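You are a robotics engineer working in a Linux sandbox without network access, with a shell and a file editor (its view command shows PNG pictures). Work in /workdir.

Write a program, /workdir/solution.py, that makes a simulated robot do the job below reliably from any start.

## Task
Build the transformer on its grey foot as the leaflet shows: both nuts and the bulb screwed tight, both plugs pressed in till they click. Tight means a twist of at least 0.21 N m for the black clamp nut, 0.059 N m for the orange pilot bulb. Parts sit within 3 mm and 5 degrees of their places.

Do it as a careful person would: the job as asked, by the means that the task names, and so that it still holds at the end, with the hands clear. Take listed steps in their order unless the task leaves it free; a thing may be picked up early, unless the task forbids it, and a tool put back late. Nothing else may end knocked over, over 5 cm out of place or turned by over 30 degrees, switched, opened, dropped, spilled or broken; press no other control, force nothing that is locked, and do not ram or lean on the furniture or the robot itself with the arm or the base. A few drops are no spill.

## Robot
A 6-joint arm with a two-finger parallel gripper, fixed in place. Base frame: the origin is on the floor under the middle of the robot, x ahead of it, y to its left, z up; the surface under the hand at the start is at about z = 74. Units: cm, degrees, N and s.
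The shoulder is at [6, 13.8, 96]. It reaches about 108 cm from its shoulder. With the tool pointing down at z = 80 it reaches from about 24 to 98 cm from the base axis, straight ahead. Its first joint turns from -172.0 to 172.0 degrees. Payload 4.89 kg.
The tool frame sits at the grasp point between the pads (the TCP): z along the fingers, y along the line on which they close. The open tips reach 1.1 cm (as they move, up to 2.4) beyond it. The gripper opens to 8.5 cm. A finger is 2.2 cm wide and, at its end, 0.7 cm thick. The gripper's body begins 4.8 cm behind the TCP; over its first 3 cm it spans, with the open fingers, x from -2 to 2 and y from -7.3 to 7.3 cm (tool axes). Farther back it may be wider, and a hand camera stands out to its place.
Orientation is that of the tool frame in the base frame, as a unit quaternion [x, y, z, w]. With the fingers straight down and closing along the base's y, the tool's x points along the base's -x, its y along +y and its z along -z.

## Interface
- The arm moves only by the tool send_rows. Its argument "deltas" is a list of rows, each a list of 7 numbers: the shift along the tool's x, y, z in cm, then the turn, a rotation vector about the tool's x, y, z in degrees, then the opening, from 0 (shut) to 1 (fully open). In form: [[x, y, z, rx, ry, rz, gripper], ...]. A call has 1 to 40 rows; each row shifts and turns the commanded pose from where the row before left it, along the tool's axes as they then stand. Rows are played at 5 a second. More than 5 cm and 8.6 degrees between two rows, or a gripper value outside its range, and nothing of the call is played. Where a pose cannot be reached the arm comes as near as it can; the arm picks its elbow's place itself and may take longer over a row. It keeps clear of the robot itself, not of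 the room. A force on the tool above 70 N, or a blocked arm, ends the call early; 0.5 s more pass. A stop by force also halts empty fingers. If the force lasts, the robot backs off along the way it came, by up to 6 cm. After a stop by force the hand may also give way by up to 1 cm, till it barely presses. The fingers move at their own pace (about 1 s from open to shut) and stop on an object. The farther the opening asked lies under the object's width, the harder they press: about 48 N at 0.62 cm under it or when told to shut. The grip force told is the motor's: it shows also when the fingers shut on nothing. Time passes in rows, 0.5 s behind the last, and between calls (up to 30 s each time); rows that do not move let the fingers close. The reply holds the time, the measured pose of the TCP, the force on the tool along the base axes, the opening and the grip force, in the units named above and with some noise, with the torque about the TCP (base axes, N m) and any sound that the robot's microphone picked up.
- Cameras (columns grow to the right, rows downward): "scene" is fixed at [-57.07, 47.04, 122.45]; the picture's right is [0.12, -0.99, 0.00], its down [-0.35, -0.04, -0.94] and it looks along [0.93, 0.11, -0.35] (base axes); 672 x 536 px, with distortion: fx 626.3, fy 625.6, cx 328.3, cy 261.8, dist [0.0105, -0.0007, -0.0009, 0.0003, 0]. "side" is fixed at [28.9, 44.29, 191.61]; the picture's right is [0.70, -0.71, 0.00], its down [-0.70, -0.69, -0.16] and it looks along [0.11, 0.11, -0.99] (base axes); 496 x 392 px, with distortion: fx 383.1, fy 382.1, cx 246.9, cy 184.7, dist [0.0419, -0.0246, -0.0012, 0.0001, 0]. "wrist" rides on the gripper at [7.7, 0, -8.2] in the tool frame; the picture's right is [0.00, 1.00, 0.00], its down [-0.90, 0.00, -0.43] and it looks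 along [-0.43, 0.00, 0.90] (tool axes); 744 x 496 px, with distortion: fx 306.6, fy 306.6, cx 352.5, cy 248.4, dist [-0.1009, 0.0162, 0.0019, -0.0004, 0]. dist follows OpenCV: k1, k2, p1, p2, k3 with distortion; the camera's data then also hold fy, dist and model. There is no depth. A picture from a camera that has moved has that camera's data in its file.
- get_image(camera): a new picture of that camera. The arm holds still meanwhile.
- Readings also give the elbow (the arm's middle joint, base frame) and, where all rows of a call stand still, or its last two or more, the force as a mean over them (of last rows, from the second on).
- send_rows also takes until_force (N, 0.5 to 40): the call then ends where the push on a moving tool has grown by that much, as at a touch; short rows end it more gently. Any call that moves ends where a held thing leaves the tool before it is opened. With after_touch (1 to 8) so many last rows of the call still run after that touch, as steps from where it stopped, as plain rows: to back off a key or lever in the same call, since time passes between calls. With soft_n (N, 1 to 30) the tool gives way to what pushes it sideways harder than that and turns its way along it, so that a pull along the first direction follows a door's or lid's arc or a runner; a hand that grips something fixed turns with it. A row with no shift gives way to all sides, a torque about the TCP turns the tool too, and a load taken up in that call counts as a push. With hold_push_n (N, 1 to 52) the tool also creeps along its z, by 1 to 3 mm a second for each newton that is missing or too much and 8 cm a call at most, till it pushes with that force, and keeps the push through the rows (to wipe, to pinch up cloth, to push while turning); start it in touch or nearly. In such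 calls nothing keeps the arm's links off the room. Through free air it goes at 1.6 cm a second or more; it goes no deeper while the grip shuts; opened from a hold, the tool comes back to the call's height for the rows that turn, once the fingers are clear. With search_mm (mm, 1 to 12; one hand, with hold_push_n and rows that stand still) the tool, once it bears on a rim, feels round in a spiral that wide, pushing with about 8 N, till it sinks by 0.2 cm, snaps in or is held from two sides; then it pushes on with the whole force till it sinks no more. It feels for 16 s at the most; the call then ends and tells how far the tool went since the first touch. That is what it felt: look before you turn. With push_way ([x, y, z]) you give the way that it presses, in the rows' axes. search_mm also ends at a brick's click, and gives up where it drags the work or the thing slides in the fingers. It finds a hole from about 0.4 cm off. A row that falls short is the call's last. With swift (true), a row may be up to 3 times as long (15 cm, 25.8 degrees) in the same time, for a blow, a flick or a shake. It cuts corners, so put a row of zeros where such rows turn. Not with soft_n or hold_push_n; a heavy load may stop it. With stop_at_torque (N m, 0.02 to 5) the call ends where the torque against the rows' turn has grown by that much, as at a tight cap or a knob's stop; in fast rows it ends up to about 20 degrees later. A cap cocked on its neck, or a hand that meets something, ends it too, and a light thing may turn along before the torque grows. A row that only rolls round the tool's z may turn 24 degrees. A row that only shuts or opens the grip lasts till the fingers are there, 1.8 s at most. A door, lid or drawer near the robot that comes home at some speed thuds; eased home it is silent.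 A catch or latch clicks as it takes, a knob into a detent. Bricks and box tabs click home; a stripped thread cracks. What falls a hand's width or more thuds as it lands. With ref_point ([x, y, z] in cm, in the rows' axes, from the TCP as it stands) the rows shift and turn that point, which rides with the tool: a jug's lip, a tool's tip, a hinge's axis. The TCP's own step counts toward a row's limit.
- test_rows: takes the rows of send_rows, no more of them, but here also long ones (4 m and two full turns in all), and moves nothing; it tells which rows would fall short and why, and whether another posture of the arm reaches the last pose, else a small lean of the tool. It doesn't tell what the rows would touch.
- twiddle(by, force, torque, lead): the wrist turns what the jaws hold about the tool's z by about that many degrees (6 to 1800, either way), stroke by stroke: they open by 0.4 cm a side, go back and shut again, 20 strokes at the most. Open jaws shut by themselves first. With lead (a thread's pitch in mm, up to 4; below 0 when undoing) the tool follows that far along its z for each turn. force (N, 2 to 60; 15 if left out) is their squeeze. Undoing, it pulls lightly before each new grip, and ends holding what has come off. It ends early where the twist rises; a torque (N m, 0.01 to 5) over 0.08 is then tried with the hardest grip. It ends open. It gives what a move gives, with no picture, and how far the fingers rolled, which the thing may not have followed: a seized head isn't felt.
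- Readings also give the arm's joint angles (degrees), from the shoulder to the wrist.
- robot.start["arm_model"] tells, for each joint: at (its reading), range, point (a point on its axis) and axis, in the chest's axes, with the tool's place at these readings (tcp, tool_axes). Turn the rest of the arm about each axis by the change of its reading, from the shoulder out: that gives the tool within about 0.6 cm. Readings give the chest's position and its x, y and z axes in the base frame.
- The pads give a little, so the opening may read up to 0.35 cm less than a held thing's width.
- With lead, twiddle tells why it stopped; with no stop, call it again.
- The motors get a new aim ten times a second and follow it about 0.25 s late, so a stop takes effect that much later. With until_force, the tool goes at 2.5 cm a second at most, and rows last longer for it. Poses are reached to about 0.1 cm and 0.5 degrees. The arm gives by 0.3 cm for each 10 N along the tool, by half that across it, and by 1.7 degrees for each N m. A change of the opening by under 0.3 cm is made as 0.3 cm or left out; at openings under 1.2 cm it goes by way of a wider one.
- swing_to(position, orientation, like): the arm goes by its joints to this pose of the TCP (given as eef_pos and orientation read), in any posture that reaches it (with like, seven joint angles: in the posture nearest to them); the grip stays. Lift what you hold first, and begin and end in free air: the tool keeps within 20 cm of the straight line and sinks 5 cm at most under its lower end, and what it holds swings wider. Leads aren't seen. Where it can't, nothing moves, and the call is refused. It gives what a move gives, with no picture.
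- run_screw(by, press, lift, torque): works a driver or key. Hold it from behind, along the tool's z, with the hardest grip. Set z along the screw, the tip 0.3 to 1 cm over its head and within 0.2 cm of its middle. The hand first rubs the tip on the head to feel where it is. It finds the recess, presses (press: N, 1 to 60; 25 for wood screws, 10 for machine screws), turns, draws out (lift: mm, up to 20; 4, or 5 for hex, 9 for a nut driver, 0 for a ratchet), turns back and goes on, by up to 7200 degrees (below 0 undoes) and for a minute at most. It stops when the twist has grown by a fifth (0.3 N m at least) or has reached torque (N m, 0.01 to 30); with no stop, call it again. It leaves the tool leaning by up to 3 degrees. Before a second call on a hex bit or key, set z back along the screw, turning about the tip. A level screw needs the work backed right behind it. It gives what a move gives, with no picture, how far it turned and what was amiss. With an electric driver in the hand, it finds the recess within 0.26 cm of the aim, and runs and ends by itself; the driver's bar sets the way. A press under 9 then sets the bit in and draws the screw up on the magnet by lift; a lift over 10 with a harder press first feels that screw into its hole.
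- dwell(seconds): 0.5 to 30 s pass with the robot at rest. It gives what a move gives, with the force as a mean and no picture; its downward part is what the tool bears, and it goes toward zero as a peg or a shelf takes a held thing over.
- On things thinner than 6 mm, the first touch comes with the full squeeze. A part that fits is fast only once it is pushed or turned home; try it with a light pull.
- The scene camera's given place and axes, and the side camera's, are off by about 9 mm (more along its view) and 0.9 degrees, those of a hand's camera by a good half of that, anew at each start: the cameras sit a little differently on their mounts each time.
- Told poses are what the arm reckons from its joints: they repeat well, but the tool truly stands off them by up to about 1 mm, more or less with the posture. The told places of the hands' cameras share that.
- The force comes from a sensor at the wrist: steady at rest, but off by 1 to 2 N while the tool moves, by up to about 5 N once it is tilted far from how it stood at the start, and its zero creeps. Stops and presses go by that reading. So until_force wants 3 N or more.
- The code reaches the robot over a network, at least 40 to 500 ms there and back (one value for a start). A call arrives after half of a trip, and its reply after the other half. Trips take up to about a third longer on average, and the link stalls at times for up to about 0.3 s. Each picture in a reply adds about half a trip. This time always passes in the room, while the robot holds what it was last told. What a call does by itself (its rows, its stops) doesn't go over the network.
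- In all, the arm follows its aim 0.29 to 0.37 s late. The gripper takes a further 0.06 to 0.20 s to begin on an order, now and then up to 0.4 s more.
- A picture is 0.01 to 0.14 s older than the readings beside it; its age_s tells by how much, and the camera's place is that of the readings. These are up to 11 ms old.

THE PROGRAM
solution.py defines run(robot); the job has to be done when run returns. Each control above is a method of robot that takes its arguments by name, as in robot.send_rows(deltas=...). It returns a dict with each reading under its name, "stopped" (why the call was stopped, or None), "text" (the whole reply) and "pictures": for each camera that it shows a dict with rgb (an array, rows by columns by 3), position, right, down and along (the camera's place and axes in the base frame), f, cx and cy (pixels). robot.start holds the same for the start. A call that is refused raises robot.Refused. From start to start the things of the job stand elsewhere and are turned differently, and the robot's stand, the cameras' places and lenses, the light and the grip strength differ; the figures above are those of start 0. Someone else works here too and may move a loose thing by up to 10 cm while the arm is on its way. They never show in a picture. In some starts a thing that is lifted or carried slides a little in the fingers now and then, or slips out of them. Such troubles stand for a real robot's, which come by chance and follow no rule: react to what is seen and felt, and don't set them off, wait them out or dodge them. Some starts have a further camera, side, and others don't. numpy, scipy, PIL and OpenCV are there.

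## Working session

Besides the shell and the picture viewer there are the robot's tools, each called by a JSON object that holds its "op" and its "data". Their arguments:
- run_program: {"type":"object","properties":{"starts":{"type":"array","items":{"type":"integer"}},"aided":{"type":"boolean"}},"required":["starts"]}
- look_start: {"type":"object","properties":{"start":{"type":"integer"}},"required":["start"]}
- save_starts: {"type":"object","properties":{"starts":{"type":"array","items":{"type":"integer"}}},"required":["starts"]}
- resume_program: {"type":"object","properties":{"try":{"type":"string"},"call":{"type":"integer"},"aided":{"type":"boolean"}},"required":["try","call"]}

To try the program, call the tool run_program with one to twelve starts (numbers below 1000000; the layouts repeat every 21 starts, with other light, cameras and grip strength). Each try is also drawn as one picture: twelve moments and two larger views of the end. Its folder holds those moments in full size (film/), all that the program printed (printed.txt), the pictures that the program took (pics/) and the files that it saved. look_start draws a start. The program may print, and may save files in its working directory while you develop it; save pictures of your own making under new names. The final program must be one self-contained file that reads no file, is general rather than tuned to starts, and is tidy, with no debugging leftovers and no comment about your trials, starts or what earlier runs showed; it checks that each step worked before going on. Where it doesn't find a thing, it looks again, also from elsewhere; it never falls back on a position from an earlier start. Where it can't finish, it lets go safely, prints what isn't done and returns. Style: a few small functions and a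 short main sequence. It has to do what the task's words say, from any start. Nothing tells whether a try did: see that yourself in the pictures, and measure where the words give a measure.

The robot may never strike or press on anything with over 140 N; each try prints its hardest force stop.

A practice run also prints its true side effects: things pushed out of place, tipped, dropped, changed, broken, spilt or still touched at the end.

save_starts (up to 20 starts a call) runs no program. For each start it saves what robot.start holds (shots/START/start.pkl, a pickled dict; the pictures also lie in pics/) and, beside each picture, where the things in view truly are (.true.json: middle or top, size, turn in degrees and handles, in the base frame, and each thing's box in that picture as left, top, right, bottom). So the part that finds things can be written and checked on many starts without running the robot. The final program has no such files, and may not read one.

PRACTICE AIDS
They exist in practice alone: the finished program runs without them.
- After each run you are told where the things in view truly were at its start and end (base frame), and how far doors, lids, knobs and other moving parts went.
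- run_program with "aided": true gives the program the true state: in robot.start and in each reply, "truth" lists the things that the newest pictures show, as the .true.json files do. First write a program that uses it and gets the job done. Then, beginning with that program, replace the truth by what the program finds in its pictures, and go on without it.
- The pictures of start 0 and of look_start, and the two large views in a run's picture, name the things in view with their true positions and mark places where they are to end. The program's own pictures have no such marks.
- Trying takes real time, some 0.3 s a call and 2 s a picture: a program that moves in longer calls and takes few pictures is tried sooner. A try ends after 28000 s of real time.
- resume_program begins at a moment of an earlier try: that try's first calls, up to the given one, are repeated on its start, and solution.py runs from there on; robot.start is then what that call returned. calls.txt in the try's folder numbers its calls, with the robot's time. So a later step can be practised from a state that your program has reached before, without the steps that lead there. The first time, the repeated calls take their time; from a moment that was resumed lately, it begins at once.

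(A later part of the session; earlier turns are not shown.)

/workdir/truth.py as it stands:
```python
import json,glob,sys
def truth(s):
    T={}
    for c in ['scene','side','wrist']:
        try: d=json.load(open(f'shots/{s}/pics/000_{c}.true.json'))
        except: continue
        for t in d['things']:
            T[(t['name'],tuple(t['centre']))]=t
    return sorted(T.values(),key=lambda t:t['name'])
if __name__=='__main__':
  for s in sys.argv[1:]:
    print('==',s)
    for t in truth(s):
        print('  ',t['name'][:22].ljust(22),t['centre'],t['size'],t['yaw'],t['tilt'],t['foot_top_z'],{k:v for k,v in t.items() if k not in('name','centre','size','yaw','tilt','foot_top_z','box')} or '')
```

View /workdir/v/s0.png

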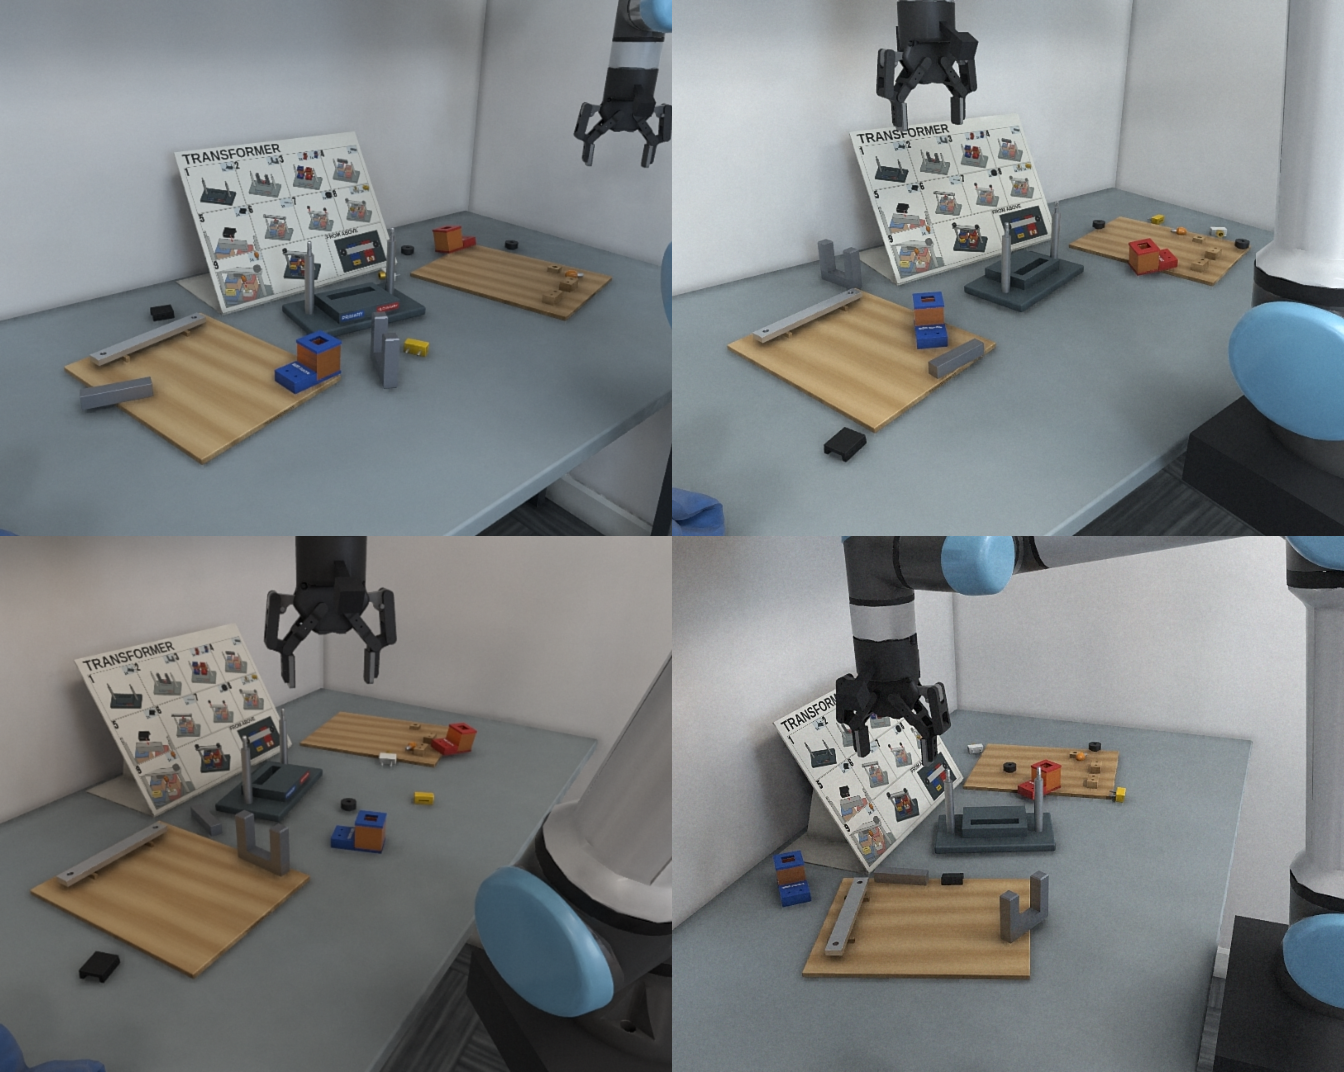

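View /workdir/v/s1.png

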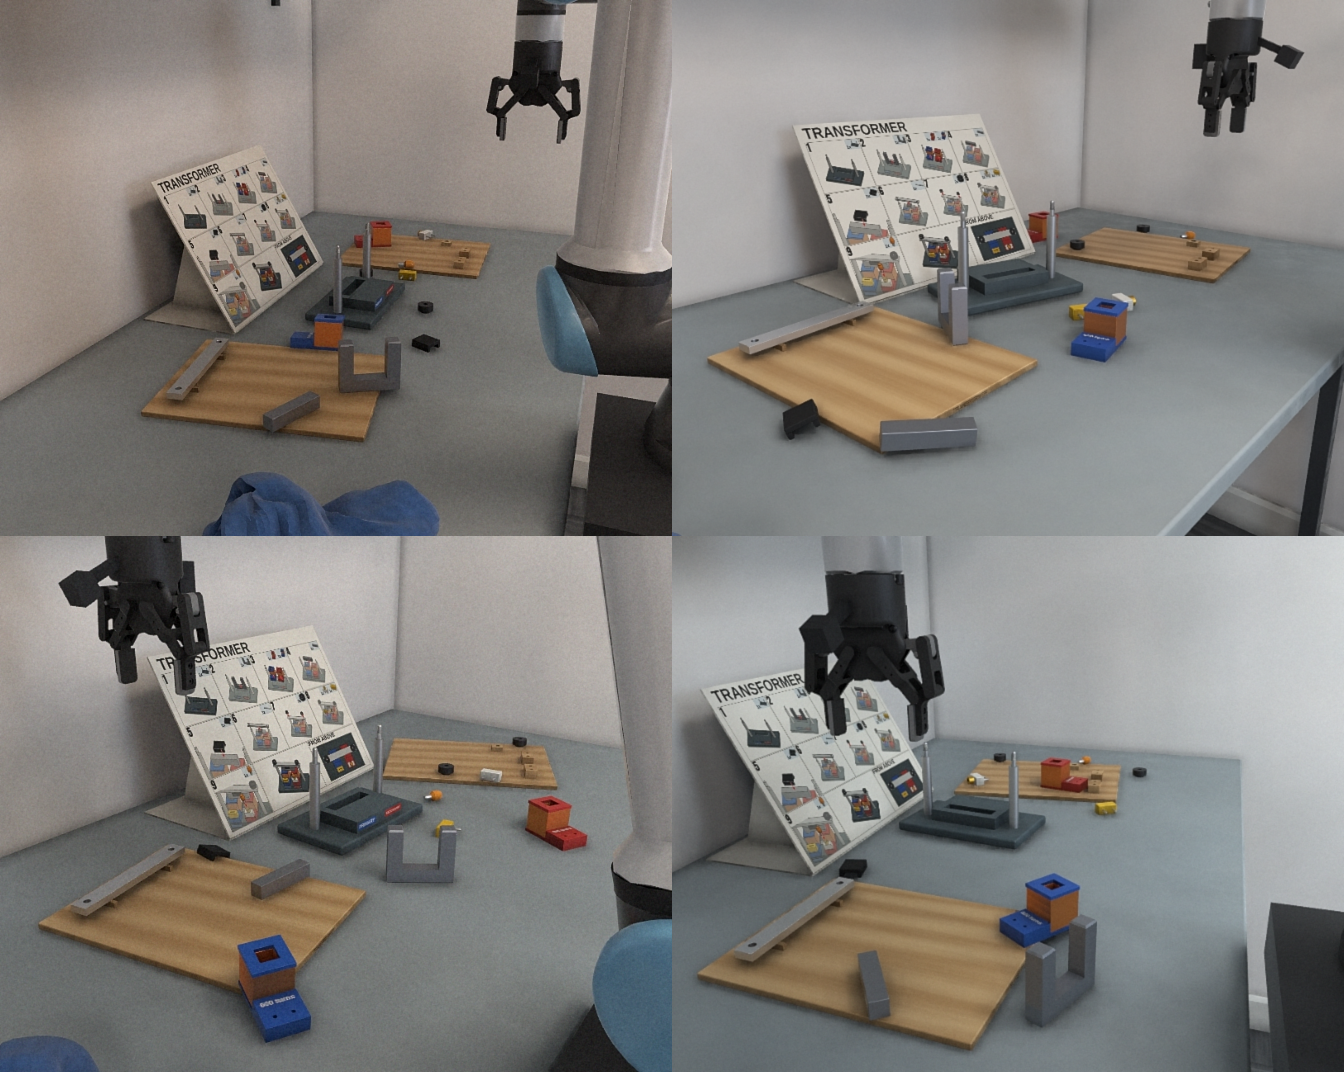

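View /workdir/v/s2.png

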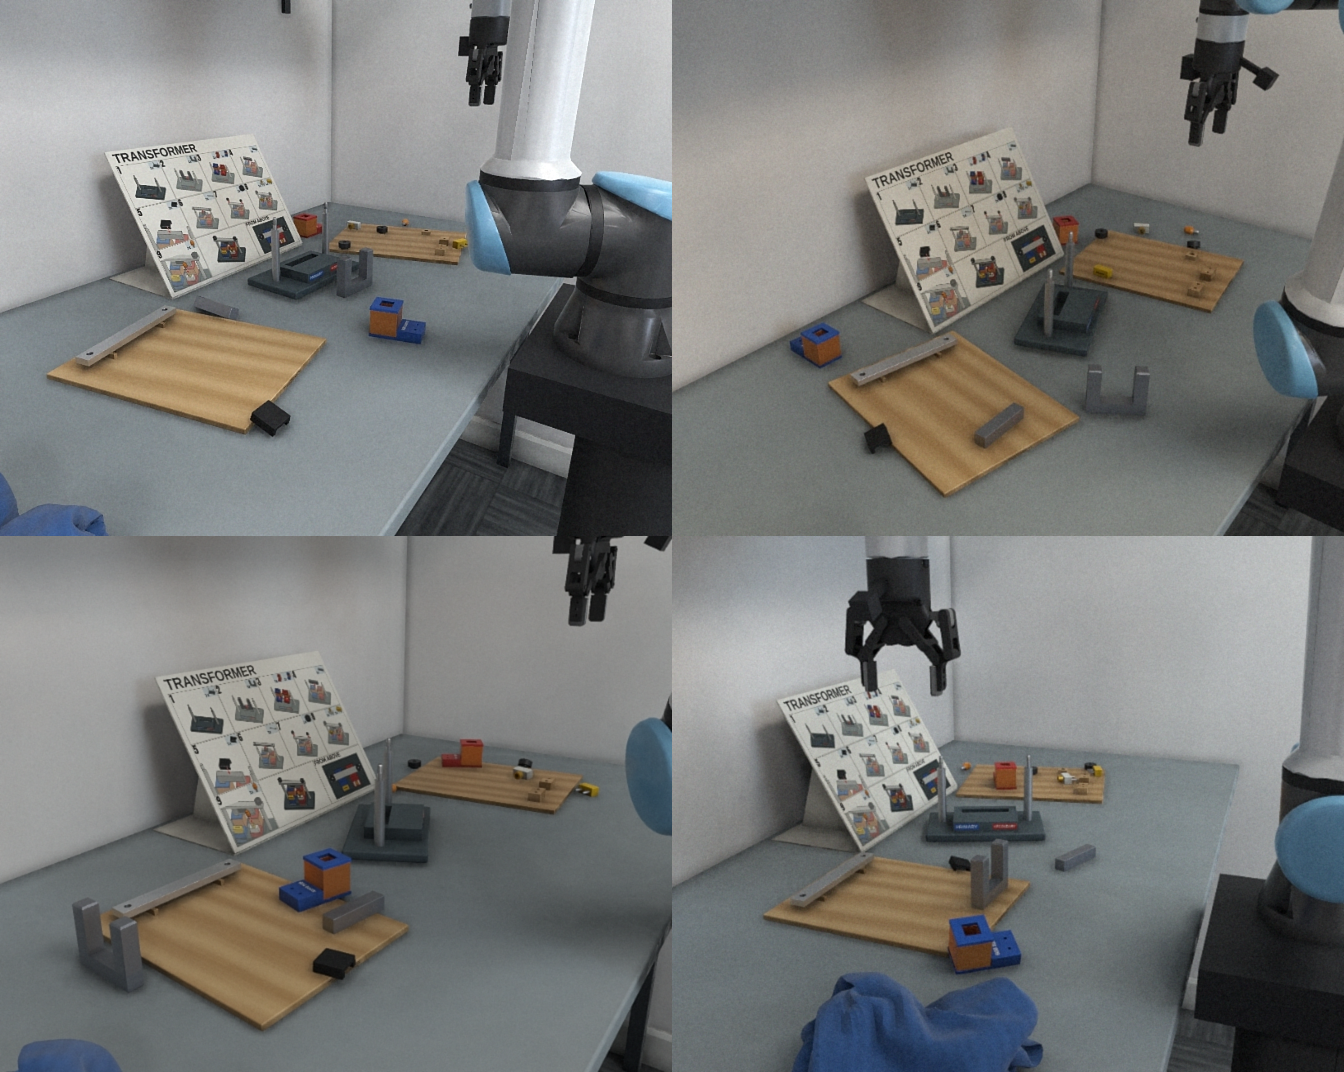

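View /workdir/v/s3.png

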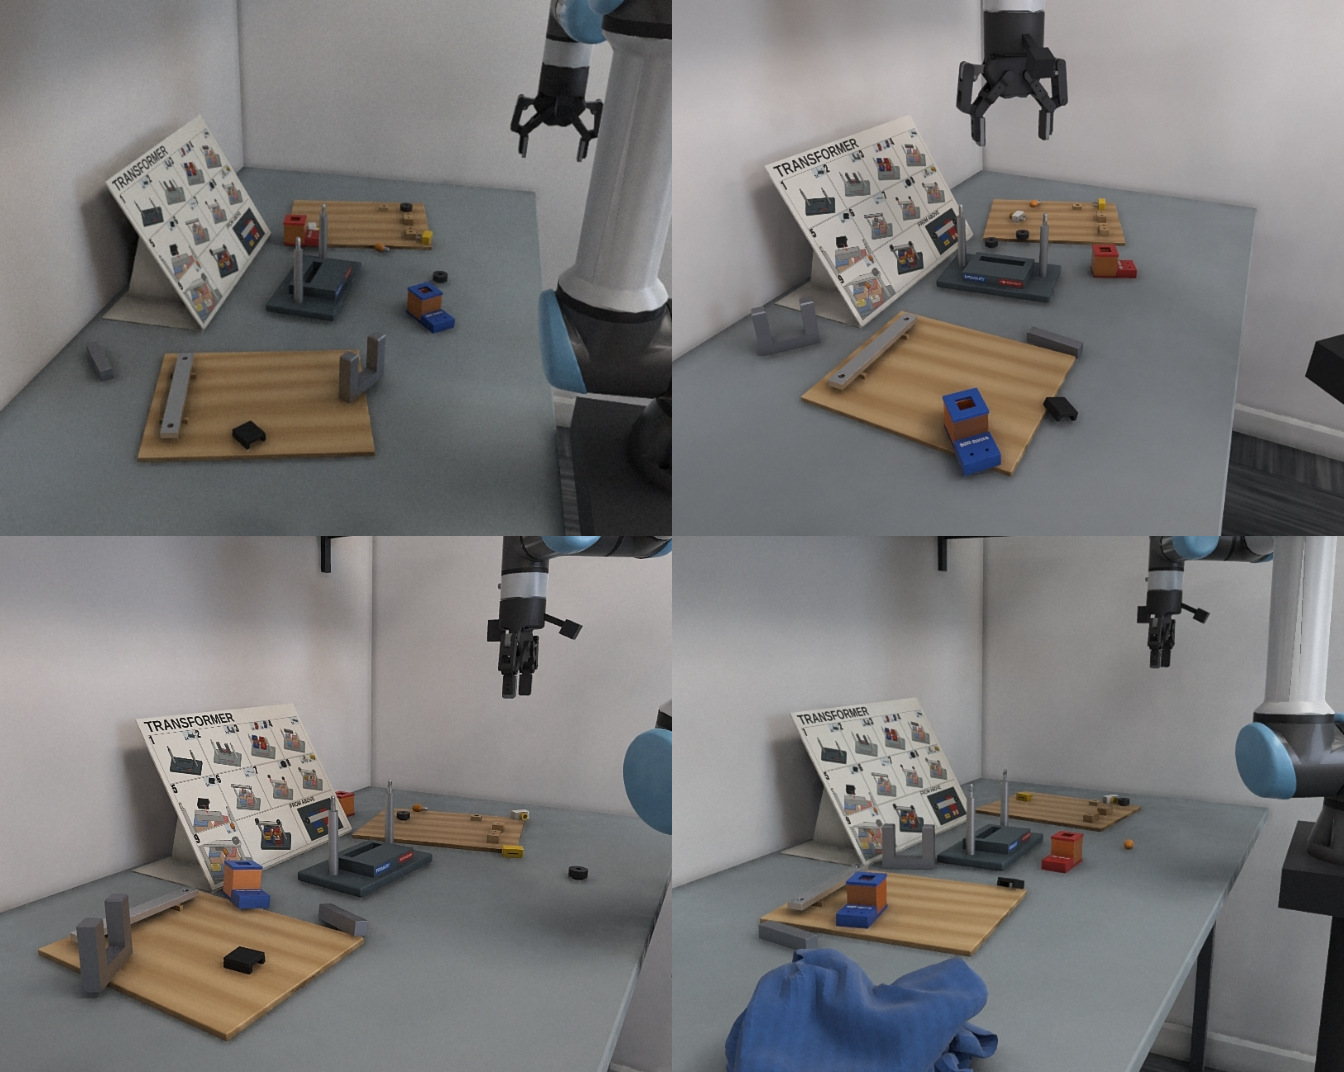

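View /workdir/v/s4.png

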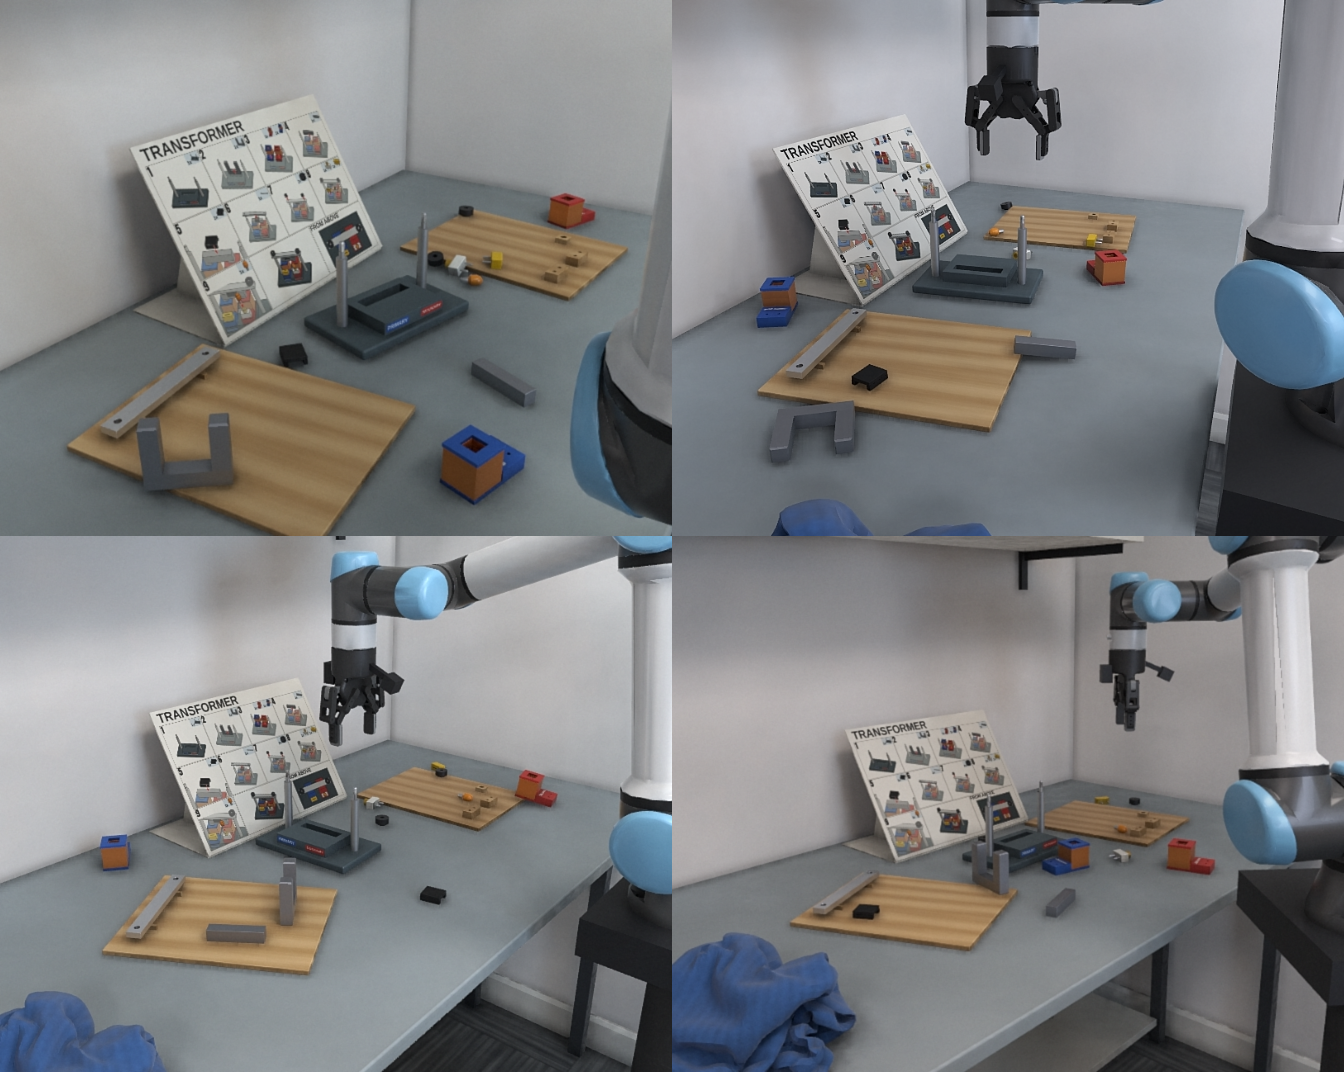

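```bash
cd /workdir; python3 -c "
from PIL import Image
W=Image.new('RGB',(496*4,392*3))
for i in range(12):
    W.paste(Image.open(f'shots/{i+1}/pics/000_side.png'),((i%4)*496,(i//4)*392))
W.save(f'v/a.png')
W=Image.new('RGB',(744*2,496*2))
for i,s in enumerate([1,3,13,17]):
    W.paste(Image.open(f'shots/{s}/pics/000_wrist.png'),((i%2)*744,(i//2)*496))
W.save(f'v/b.png')
"
```

```text
(no output)
```

View /workdir/v/a.png

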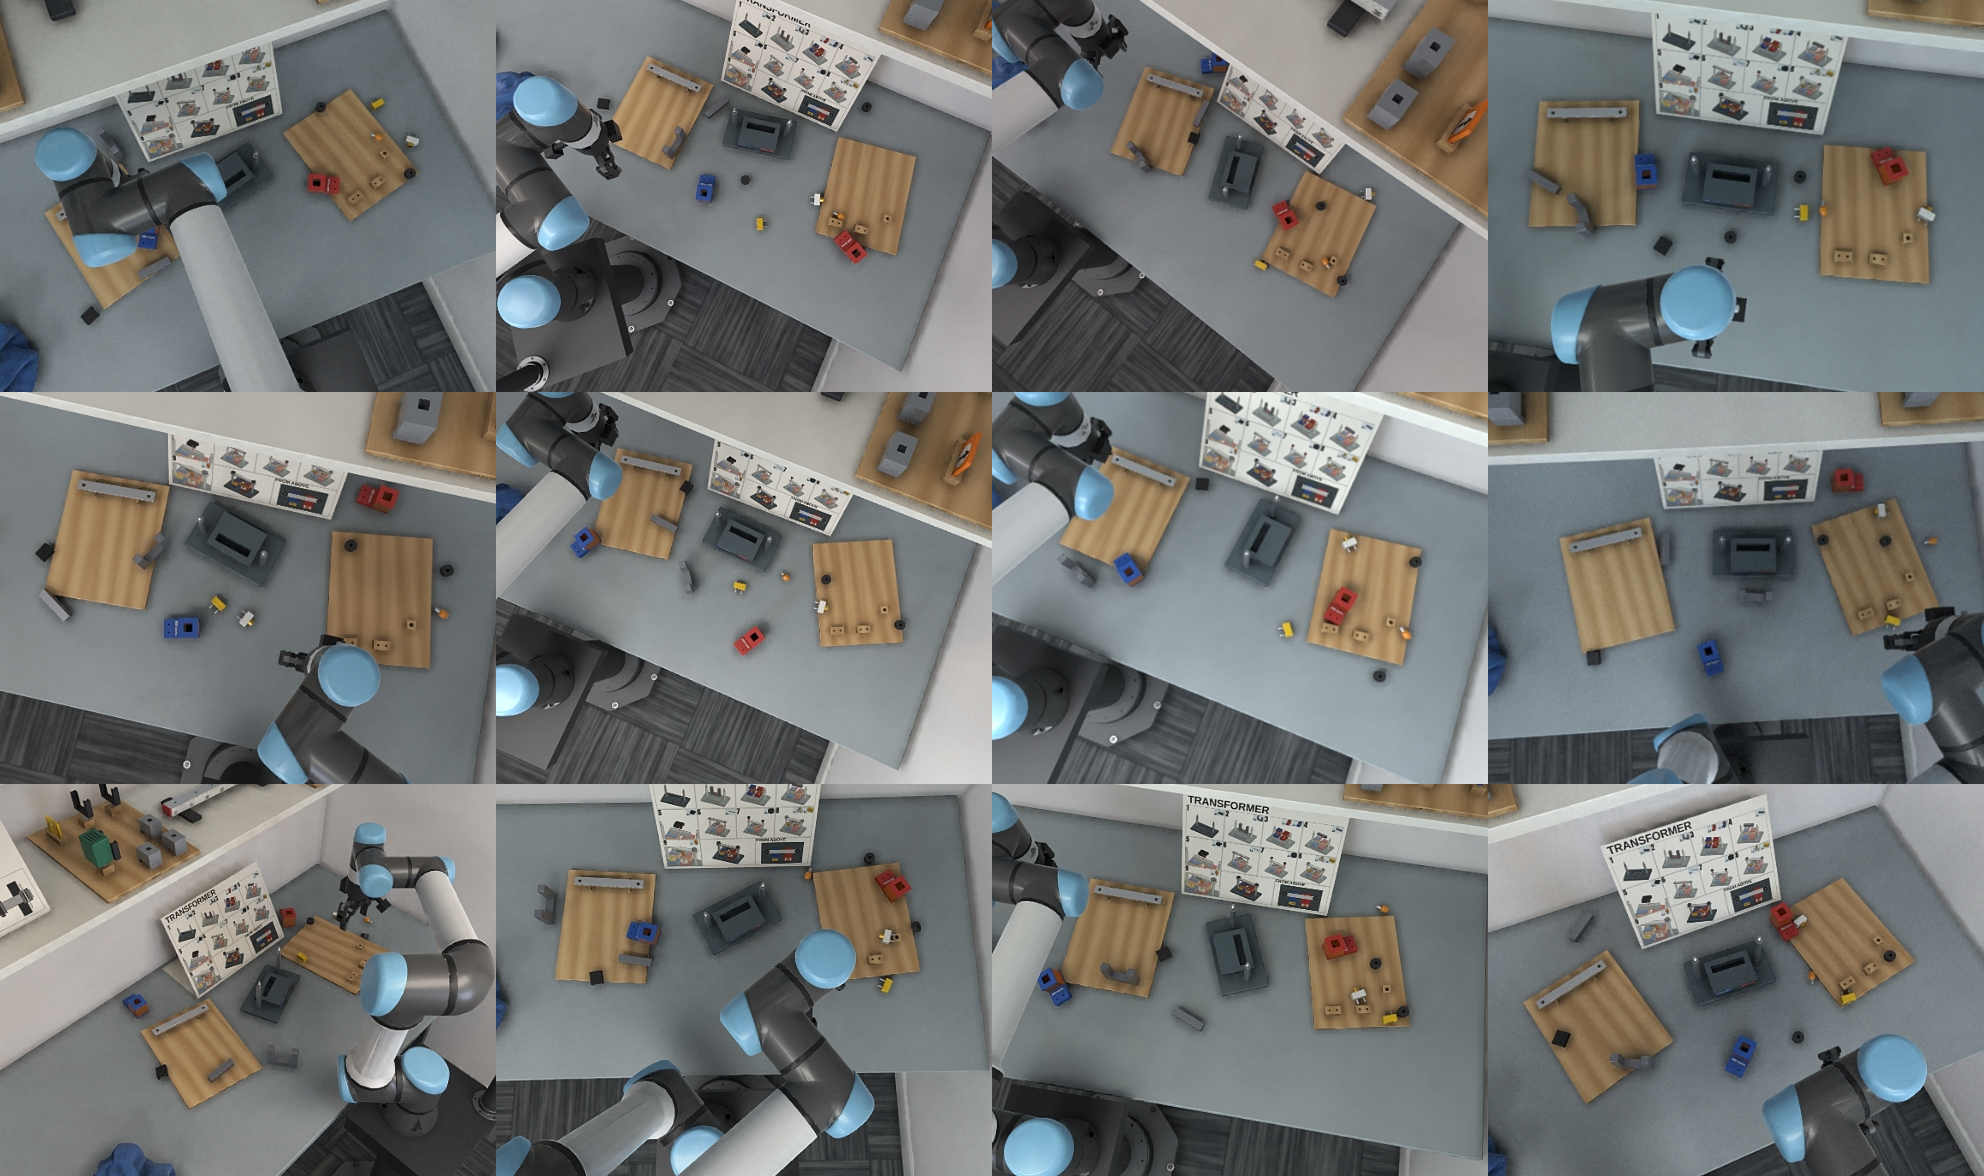

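View /workdir/v/b.png

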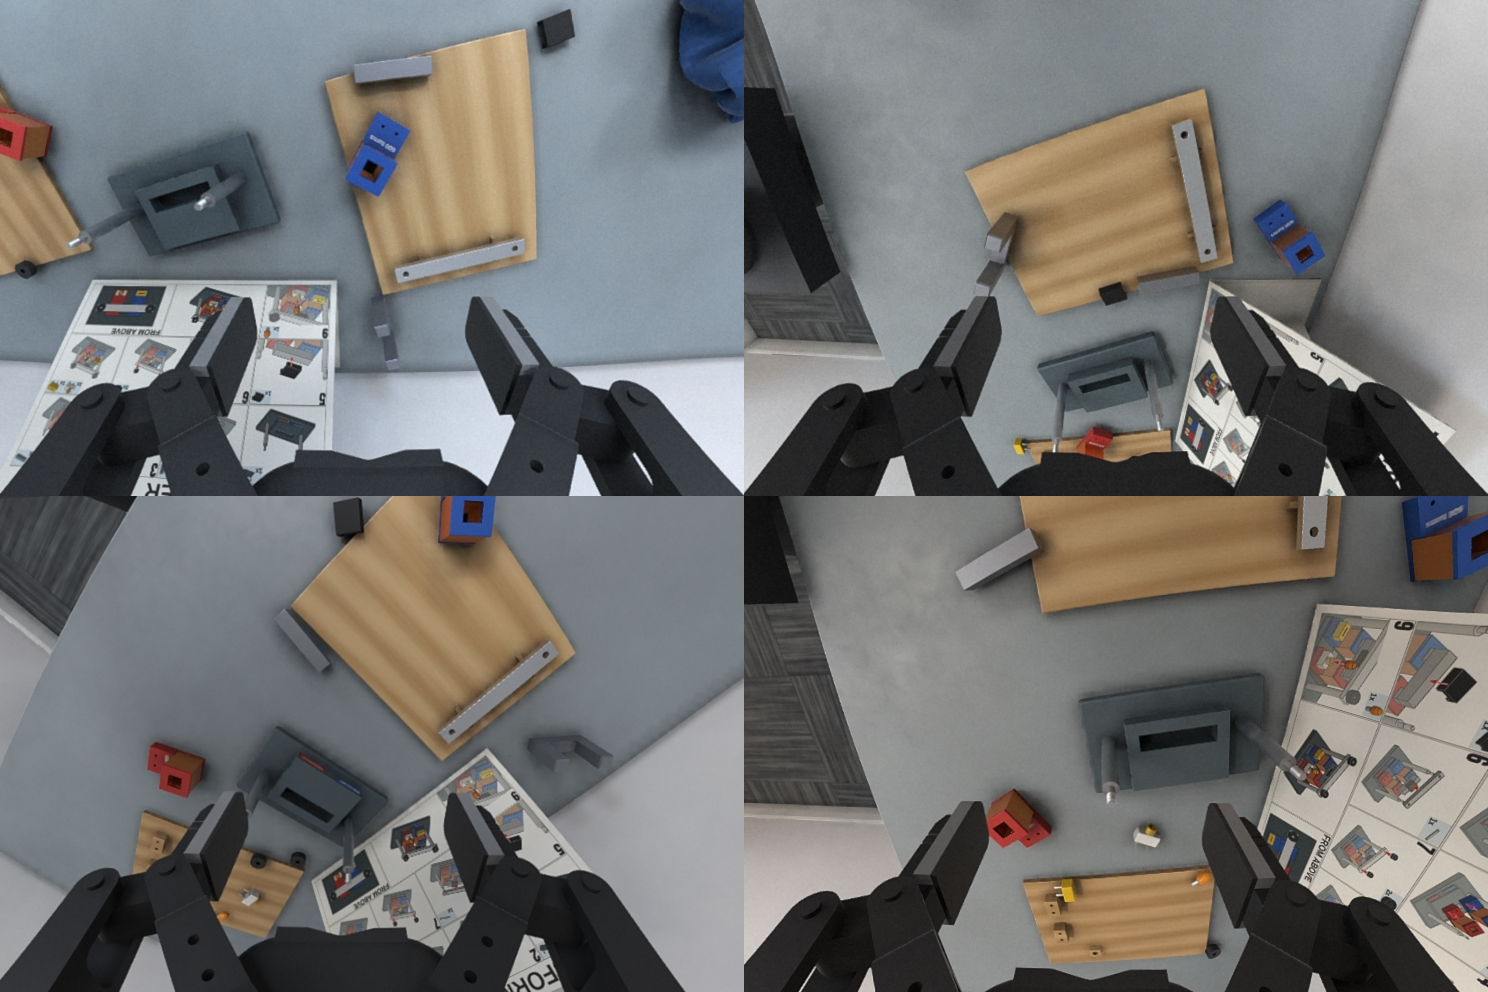

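{"op": "save_starts", "data": {"starts": [20,21,22,23,38,42,59]}}

```text
shots/20: start.pkl, pics/000_scene.true.json, pics/000_wrist.true.json, pics/000_side.true.json
shots/21: start.pkl, pics/000_scene.true.json, pics/000_wrist.true.json, pics/000_side.true.json
shots/22: start.pkl, pics/000_scene.true.json, pics/000_wrist.true.json, pics/000_side.true.json
shots/23: start.pkl, pics/000_scene.true.json, pics/000_wrist.true.json, pics/000_side.true.json
shots/38: start.pkl, pics/000_scene.true.json, pics/000_wrist.true.json, pics/000_side.true.json
shots/42: start.pkl, pics/000_scene.true.json, pics/000_wrist.true.json, pics/000_side.true.json
shots/59: start.pkl, pics/000_scene.true.json, pics/000_wrist.true.json, pics/000_side.true.json
```

```bash
cd /workdir; python3 truth.py 20 21 42 22 23 38 59; python3 -c "
import pickle
for s in [0,21,42,1,22,17,38,59]:
    d=pickle.load(open(f'shots/{s}/start.pkl','rb'))
    print(s,d['eef_pos'],d['joint angles'],[ (c,d['pictures'][c]['position'].round(0).tolist(),d['pictures'][c]['f'],d['pictures'][c]['cx'],d['pictures'][c]['dist'][:2]) for c in d['pictures']])
"
```

```text
== 20
   black clamp nut        [41.7, -57.1, 75.0] [3.0, 3.0, 1.6] 25.0 16 [73.7, 76.3] 
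   black clamp nut        [19.4, -66.5, 75.7] [3.0, 3.0, 1.6] 58.0 0 [74.9, 76.5] 
   blue coil              [72.0, -17.6, 77.5] [4.6, 8.4, 5.2] 36.0 0 [74.9, 80.1] 
   clamp bar              [86.4, -27.4, 76.2] [19.4, 2.4, 1.0] -135.0 0 [75.7, 76.7] 
   iron core              [73.8, -38.0, 77.9] [9.0, 2.0, 7.8] 127.0 0 [74.0, 81.8] 
   iron yoke              [81.9, 0.6, 75.5] [9.0, 2.0, 2.0] 21.0 6 [74.0, 77.0] 
   orange pilot bulb      [21.6, -54.9, 74.9] [1.8, 1.8, 3.6] 112.0 90 [73.6, 76.1] 
   red coil               [30.8, -83.8, 77.5] [4.6, 8.4, 5.2] -38.0 0 [74.9, 80.1] 
   right transformer part [33.8, -68.5, 75.2] [25.0, 32.0, 2.5] -134.0 0 [74.0, 76.5] 
   rubber saddle          [81.2, -14.9, 75.6] [3.6, 3.2, 1.4] 152.0 0 [74.9, 76.3] 
   transformer foot       [58.7, -44.4, 81.3] [22.0, 13.0, 14.6] -23.0 0 [74.0, 88.6] 
   white bulb holder      [34.6, -37.6, 74.9] [3.6, 1.8, 4.2] -104.0 90 [74.0, 75.8] 
   yellow link plug       [33.9, -48.0, 74.9] [3.6, 1.8, 3.2] -10.0 90 [74.0, 75.8] 
== 21
   black clamp nut        [83.5, 24.4, 74.8] [3.0, 3.0, 1.6] 83.0 0 [74.0, 75.6] 
   black clamp nut        [76.1, 48.0, 74.8] [3.0, 3.0, 1.6] -61.0 0 [74.0, 75.6] 
   blue coil              [19.1, 61.0, 77.5] [4.6, 8.4, 5.2] -131.0 0 [74.9, 80.1] 
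   clamp bar              [25.2, 86.7, 76.2] [19.4, 2.4, 1.0] -33.0 0 [75.7, 76.7] 
   iron core              [23.5, 50.5, 77.9] [9.0, 2.0, 7.8] 16.0 0 [74.0, 81.8] 
   iron yoke              [9.8, 85.1, 75.9] [9.0, 2.0, 2.0] -60.0 0 [74.9, 76.9] 
   orange pilot bulb      [63.7, 15.0, 75.8] [1.8, 1.8, 3.6] -14.0 90 [74.9, 76.7] 
   red coil               [80.1, 37.7, 77.3] [4.6, 8.4, 5.2] 42.0 13 [74.0, 80.5] 
   rubber saddle          [37.0, 89.8, 74.7] [3.6, 3.2, 1.4] -59.0 0 [74.0, 75.4] 
   transformer foot       [42.7, 56.8, 81.3] [22.0, 13.0, 14.6] -53.0 0 [74.0, 88.6] 
   white bulb holder      [60.7, 51.5, 74.9] [3.6, 1.8, 4.2] -153.0 90 [74.0, 75.8] 
   yellow link plug       [29.6, 46.0, 74.9] [3.6, 1.8, 3.2] 73.0 90 [74.0, 75.8] 
== 42
   black clamp nut        [83.5, 24.4, 74.8] [3.0, 3.0, 1.6] 83.0 0 [74.0, 75.6] 
   black clamp nut        [76.1, 48.0, 74.8] [3.0, 3.0, 1.6] -61.0 0 [74.0, 75.6] 
   blue coil              [19.1, 61.0, 77.5] [4.6, 8.4, 5.2] -131.0 0 [74.9, 80.1] 
0 [54.34, 13.51, 100.64] [0.1, 2.2, 0.0, 108.2, 110.4, 90.0, 0.1] [('scene', [-57.0, 47.0, 122.0], 626.3, 328.3, array([ 0.0105, -0.0007])), ('wrist', [47.0, 13.0, 109.0], 306.6, 352.5, array([-0.1009,  0.0162])), ('side', [29.0, 44.0, 192.0], 383.1, 246.9, array([ 0.0419, -0.0246]))]
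21 [35.75, 32.65, 109.73] [30.0, -9.3, 0.0, 105.2, 95.9, 90.1, 30.0] [('scene', [-57.0, 45.0, 123.0], 650.4, 328.3, array([ 0.0105, -0.0007])), ('wrist', [28.0, 33.0, 118.0], 306.6, 352.5, array([-0.1009,  0.0162])), ('side', [27.0, 24.0, 189.0], 486.3, 246.9, array([ 0.0419, -0.0246]))]
42 [-6.28, 62.57, 103.75] [89.0, 19.2, 0.0, 82.8, 102.1, 90.0, 88.9] [('scene', [-57.0, 67.0, 116.0], 624.0, 328.3, array([ 0.0105, -0.0007])), ('wrist', [-14.0, 63.0, 112.0], 306.6, 352.5, array([-0.1009,  0.0162])), ('side', [29.0, -6.0, 215.0], 550.2, 246.9, array([ 0.0419, -0.0246]))]
1 [60.61, 16.0, 107.48] [2.7, 9.0, 0.0, 90.3, 99.2, 90.0, 2.8] [('scene', [-8.0, 60.0, 120.0], 573.0, 328.3, array([ 0.0105, -0.0007])), ('wrist', [53.0, 16.0, 116.0], 306.6, 352.5, array([-0.1009,  0.0162])), ('side', [34.0, -1.0, 190.0], 418.3, 246.9, array([ 0.0419, -0.0246]))]
22 [53.93, -16.02, 109.94] [-33.8, -0.3, 0.0, 96.7, 96.4, 90.0, -33.8] [('scene', [23.0, 82.0, 110.0], 608.7, 328.3, array([ 0.0105, -0.0007])), ('wrist', [46.0, -16.0, 118.0], 306.6, 352.5, array([-0.1009,  0.0162])), ('side', [16.0, 10.0, 220.0], 550.2, 246.9, array([ 0.0419, -0.0246]))]
17 [25.44, 49.05, 101.73] [53.7, 5.2, 0.0, 103.2, 108.4, 90.0, 53.8] [('scene', [-60.0, 16.0, 120.0], 601.5, 328.3, array([ 0.0105, -0.0007])), ('wrist', [18.0, 49.0, 110.0], 306.6, 352.5, array([-0.1009,  0.0162])), ('side', [25.0, 13.0, 223.0], 550.2, 246.9, array([ 0.0419, -0.0246]))]
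38 [-5.83, 60.89, 103.8] [88.5, 16.8, 0.0, 86.0, 102.8, 90.0, 88.5] [('scene', [-48.0, -5.0, 123.0], 710.2, 328.3, array([ 0.0105, -0.0007])), ('wrist', [-13.0, 61.0, 112.0], 306.6, 352.5, array([-0.1009,  0.0162])), ('side', [46.0, 38.0, 192.0], 380.9, 246.9, array([ 0.0419, -0.0246]))]
59 [17.11, 45.14, 103.11] [59.4, -4.2, 0.0, 110.6, 106.5, 89.9, 59.4] [('scene', [-57.0, 5.0, 110.0], 732.7, 328.3, array([ 0.0105, -0.0007])), ('wrist', [9.0, 45.0, 111.0], 306.6, 352.5, array([-0.1009,  0.0162])), ('side', [20.0, 35.0, 192.0], 467.2, 246.9, array([ 0.0419, -0.0246]))]Traceback (most recent call last):
  File "/workdir/truth.py", line 14, in <module>
    print('  ',t['name'][:22].ljust(22),t['centre'],t['size'],t['yaw'],t['tilt'],t['foot_top_z'],{k:v for k,v in t.items() if k not in('name','centre','size','yaw','tilt','foot_top_z','box')} or '')
                                                    ~^^^^^^^^
KeyError: 'size'
```

```bash
cd /workdir; sed -i "s/t\['size'\],t\['yaw'\],t\['tilt'\],t\['foot_top_z'\]/t.get('size'),t.get('yaw'),t.get('tilt'),t.get('foot_top_z')/" truth.py
cat > solution.py <<'E'
import numpy as np, pickle, time, os, sys
from scipy.spatial.transform import Rotation as Rot
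def pose(r):
    T=np.eye(4); T[:3,:3]=Rot.from_quat(r['orientation']).as_matrix(); T[:3,3]=r['eef_pos']; return T
def rows(A,B,g):
    D=np.linalg.inv(A)@B
    rv=Rot.from_matrix(D[:3,:3]).as_rotvec()
    n=int(max(np.linalg.norm(D[:3,3])/4.5,np.degrees(np.linalg.norm(rv))/8,0))+1
    return [[*(Rot.from_rotvec(rv*i/n).inv().apply(D[:3,3]/n)),*np.degrees(rv/n),g] for i in range(n)]
def down(p,yaw,pitch=0):
    T=np.eye(4); T[:3,:3]=(Rot.from_euler('z',yaw,degrees=True)*Rot.from_euler('y',180+pitch,degrees=True)).as_matrix(); T[:3,3]=p; return T
def run(robot):
    print(os.getcwd(), os.listdir('.'), os.path.exists('/workdir/truth.py'), os.cpu_count())
    print([a for a in dir(robot) if not a.startswith('_')])
    r=robot.start
    print(r['truth'])
    log=[]
    def go(B):
        nonlocal r
        t=time.time()
        r=robot.send_rows(deltas=[[float(x) for x in row] for row in rows(pose(r),B,1.0)])
        print('go',time.time()-t, list(r.keys()), list(r.get('pictures',{}).keys()), r['text'], np.round(B[:3,3],2))
    def pic():
        t=time.time()
        q=robot.get_image(camera='wrist')
        print('pic',time.time()-t,list(q.keys()),q['text'],{k:v for k,v in q['pictures']['wrist'].items() if k!='rgb'})
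        log.append({'q':{k:v for k,v in q.items() if k!='pictures'},'pic':dict(q['pictures']['wrist']),'r':{k:v for k,v in r.items() if k!='pictures'}})
    c=np.array([42.7,56.8,0]); u=np.array([1,1,0])/2**.5; v=np.array([1,-1,0])/2**.5
    go(down([45,40,108],45))
    for s in (-13,0,13):
        go(down(c+u*13+v*s+[0,0,100],45,-15)); pic()
        go(down(c+u*17+v*s+[0,0,104],45,-15)); pic()
    go(down(c+[0,0,100],45)); pic()
    print(robot.test_rows(deltas=[[0,0,-5,0,0,0,1],[-100,0,0,0,0,0,1]]))
    pickle.dump(log,open('log.pkl','wb'))
E
```

```text
(no output)
```

{"op": "run_program", "data": {"starts": [0], "aided": true}}

```text
start 0: the program ran to its end; ended at 18 s after 16 calls; force stops 0; side effects: none; picture: runs/003_start0/film.png
truly, at the start (base frame, cm): transformer foot middle [42.7, 56.8, 81.3], turned -53.0 degrees; iron core middle [23.5, 50.5, 77.9], turned 16.0 degrees; blue coil middle [19.1, 61.0, 77.5], turned -131.0 degrees; red coil middle [80.1, 37.7, 77.3], turned 42.0 degrees; iron yoke middle [9.8, 85.1, 75.9], turned -60.0 degrees; rubber saddle middle [36.9, 89.8, 74.7], turned -58.0 degrees; clamp bar middle [25.1, 86.7, 76.2], turned -33.0 degrees; black clamp nut middle [83.5, 24.4, 74.8], turned 83.0 degrees; black clamp nut middle [76.1, 48.0, 74.8], turned -61.0 degrees; yellow link plug middle [29.6, 46.0, 74.9], turned 73.0 degrees; white bulb holder middle [60.7, 51.5, 74.9], turned -153.0 degrees; orange pilot bulb middle [63.7, 15.1, 75.8], turned -14.0 degrees; right transformer parts board middle [64.4, 27.1, 75.2], turned -32.0 degrees
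truly, at the end (base frame, cm): transformer foot middle [42.7, 56.8, 81.3], turned -53.0 degrees; iron core middle [23.5, 50.5, 77.9], turned 16.0 degrees; blue coil middle [19.1, 61.0, 77.5], turned -131.0 degrees; red coil middle [80.1, 37.7, 77.3], turned 42.0 degrees; iron yoke middle [9.8, 85.1, 75.9], turned -60.0 degrees; rubber saddle middle [36.9, 89.8, 74.7], turned -58.0 degrees; clamp bar middle [25.1, 86.7, 76.2], turned -33.0 degrees; black clamp nut middle [83.5, 24.4, 74.8], turned 83.0 degrees; black clamp nut middle [76.1, 48.0, 74.8], turned -61.0 degrees; yellow link plug middle [29.6, 46.0, 74.9], turned 73.0 degrees; white bulb holder middle [60.7, 51.5, 74.9], turned -153.0 degrees; orange pilot bulb middle [63.7, 15.1, 75.8], turned -14.0 degrees; transformer leaflet middle [60.4, 71.6, 87.3], turned -44.0 degrees; left transformer parts board middle [18.6, 76.6, 74.8], turned -33.0 degrees; right transformer parts board middle [64.4, 27.1, 75.2], turned -32.0 degrees
4,  0.    ]), 'model': 'radial', 'age_s': 0.043}
{'stopped': None, 'text': 'would fall short: row 2 (row 2: joint 3 at its end (1 is at the shoulder); short by 81.5 cm and 0.0 degrees; no clear posture reaches the last pose from here)', 'would fall short': 'row 2 (row 2: joint 3 at its end (1 is at the shoulder); short by 81.5 cm and 0.0 degrees; no clear posture reaches the last pose from here)', 'truth': [{'name': 'transformer foot', 'centre': [42.7, 56.8, 81.3], 'size': [22.0, 13.0, 14.6], 'yaw': -53.0, 'tilt': 0, 'foot_top_z': [74.0, 88.6]}, {'name': 'iron core', 'centre': [23.5, 50.5, 77.9], 'size': [9.0, 2.0, 7.8], 'yaw': 16.0, 'tilt': 0, 'foot_top_z': [74.0, 81.8]}, {'name': 'blue coil', 'centre': [19.1, 61.0, 77.5], 'size': [4.6, 8.4, 5.2], 'yaw': -131.0, 'tilt': 0, 'foot_top_z':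 [74.9, 80.1]}, {'name': 'red coil', 'centre': [80.1, 37.7, 77.3], 'size': [4.6, 8.4, 5.2], 'yaw': 42.0, 'tilt': 13, 'foot_top_z': [74.0, 80.5]}, {'name': 'iron yoke', 'centre': [9.8, 85.1, 75.9], 'size': [9.0, 2.0, 2.0], 'yaw': -60.0, 'tilt': 0, 'foot_top_z': [74.9, 76.9]}, {'name': 'rubber saddle', 'centre': [36.9, 89.8, 74.7], 'size': [3.6, 3.2, 1.4], 'yaw': -58.0, 'tilt': 0, 'foot_top_z': [74.0, 75.4]}, {'name': 'clamp bar', 'centre': [25.1, 86.7, 76.2], 'size': [19.4, 2.4, 1.0], 'yaw': -33.0, 'tilt': 0, 'foot_top_z': [75.7, 76.7]}, {'name': 'black clamp nut', 'centre': [83.5, 24.4, 74.8], 'size': [3.0, 3.0, 1.6], 'yaw': 83.0, 'tilt': 0, 'foot_top_z': [74.0, 75.6]}, {'name': 'black clamp nut', 'centre': [76.1, 48.0, 74.8], 'size': [3.0, 3.0, 1.6], 'yaw': -61.0, 'tilt': 0, 'foot_top_z': [74.0, 75.6]}, {'name': 'yellow link plug', 'centre': [29.6, 46.0, 74.9], 'size': [3.6, 1.8, 3.2], 'yaw': 73.0, 'tilt': 90, 'foot_top_z': [74.0, 75.8]}, {'name': 'white bulb holder', 'centre': [60.7, 51.5, 74.9], 'size': [3.6, 1.8, 4.2], 'yaw': -153.0, 'tilt': 90, 'foot_top_z': [74.0, 75.8]}, {'name': 'orange pilot bulb', 'centre': [63.7, 15.1, 75.8], 'size': [1.8, 1.8, 3.6], 'yaw': -14.0, 'tilt': 90, 'foot_top_z': [74.9, 76.7]}, {'name': 'transformer leaflet', 'centre': [60.4, 71.6, 87.3], 'size': [42.0, 19.3, 26.5], 'yaw': -44.0, 'tilt': 0, 'foot_top_z': [74.0, 100.5]}, {'name': 'left transformer parts board', 'centre': [18.6, 76.6, 74.8], 'size': [25.0, 32.0, 1.7], 'yaw': -33.0, 'tilt': 0, 'foot_top_z': [74.0, 75.7]}, {'name': 'right transformer parts board', 'centre': [64.4, 27.1, 75.2], 'size': [25.0, 32.0, 2.5], 'yaw': -32.0, 'tilt': 0, 'foot_top_z': [74.0, 76.5]}], 'pictures': {}}
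```

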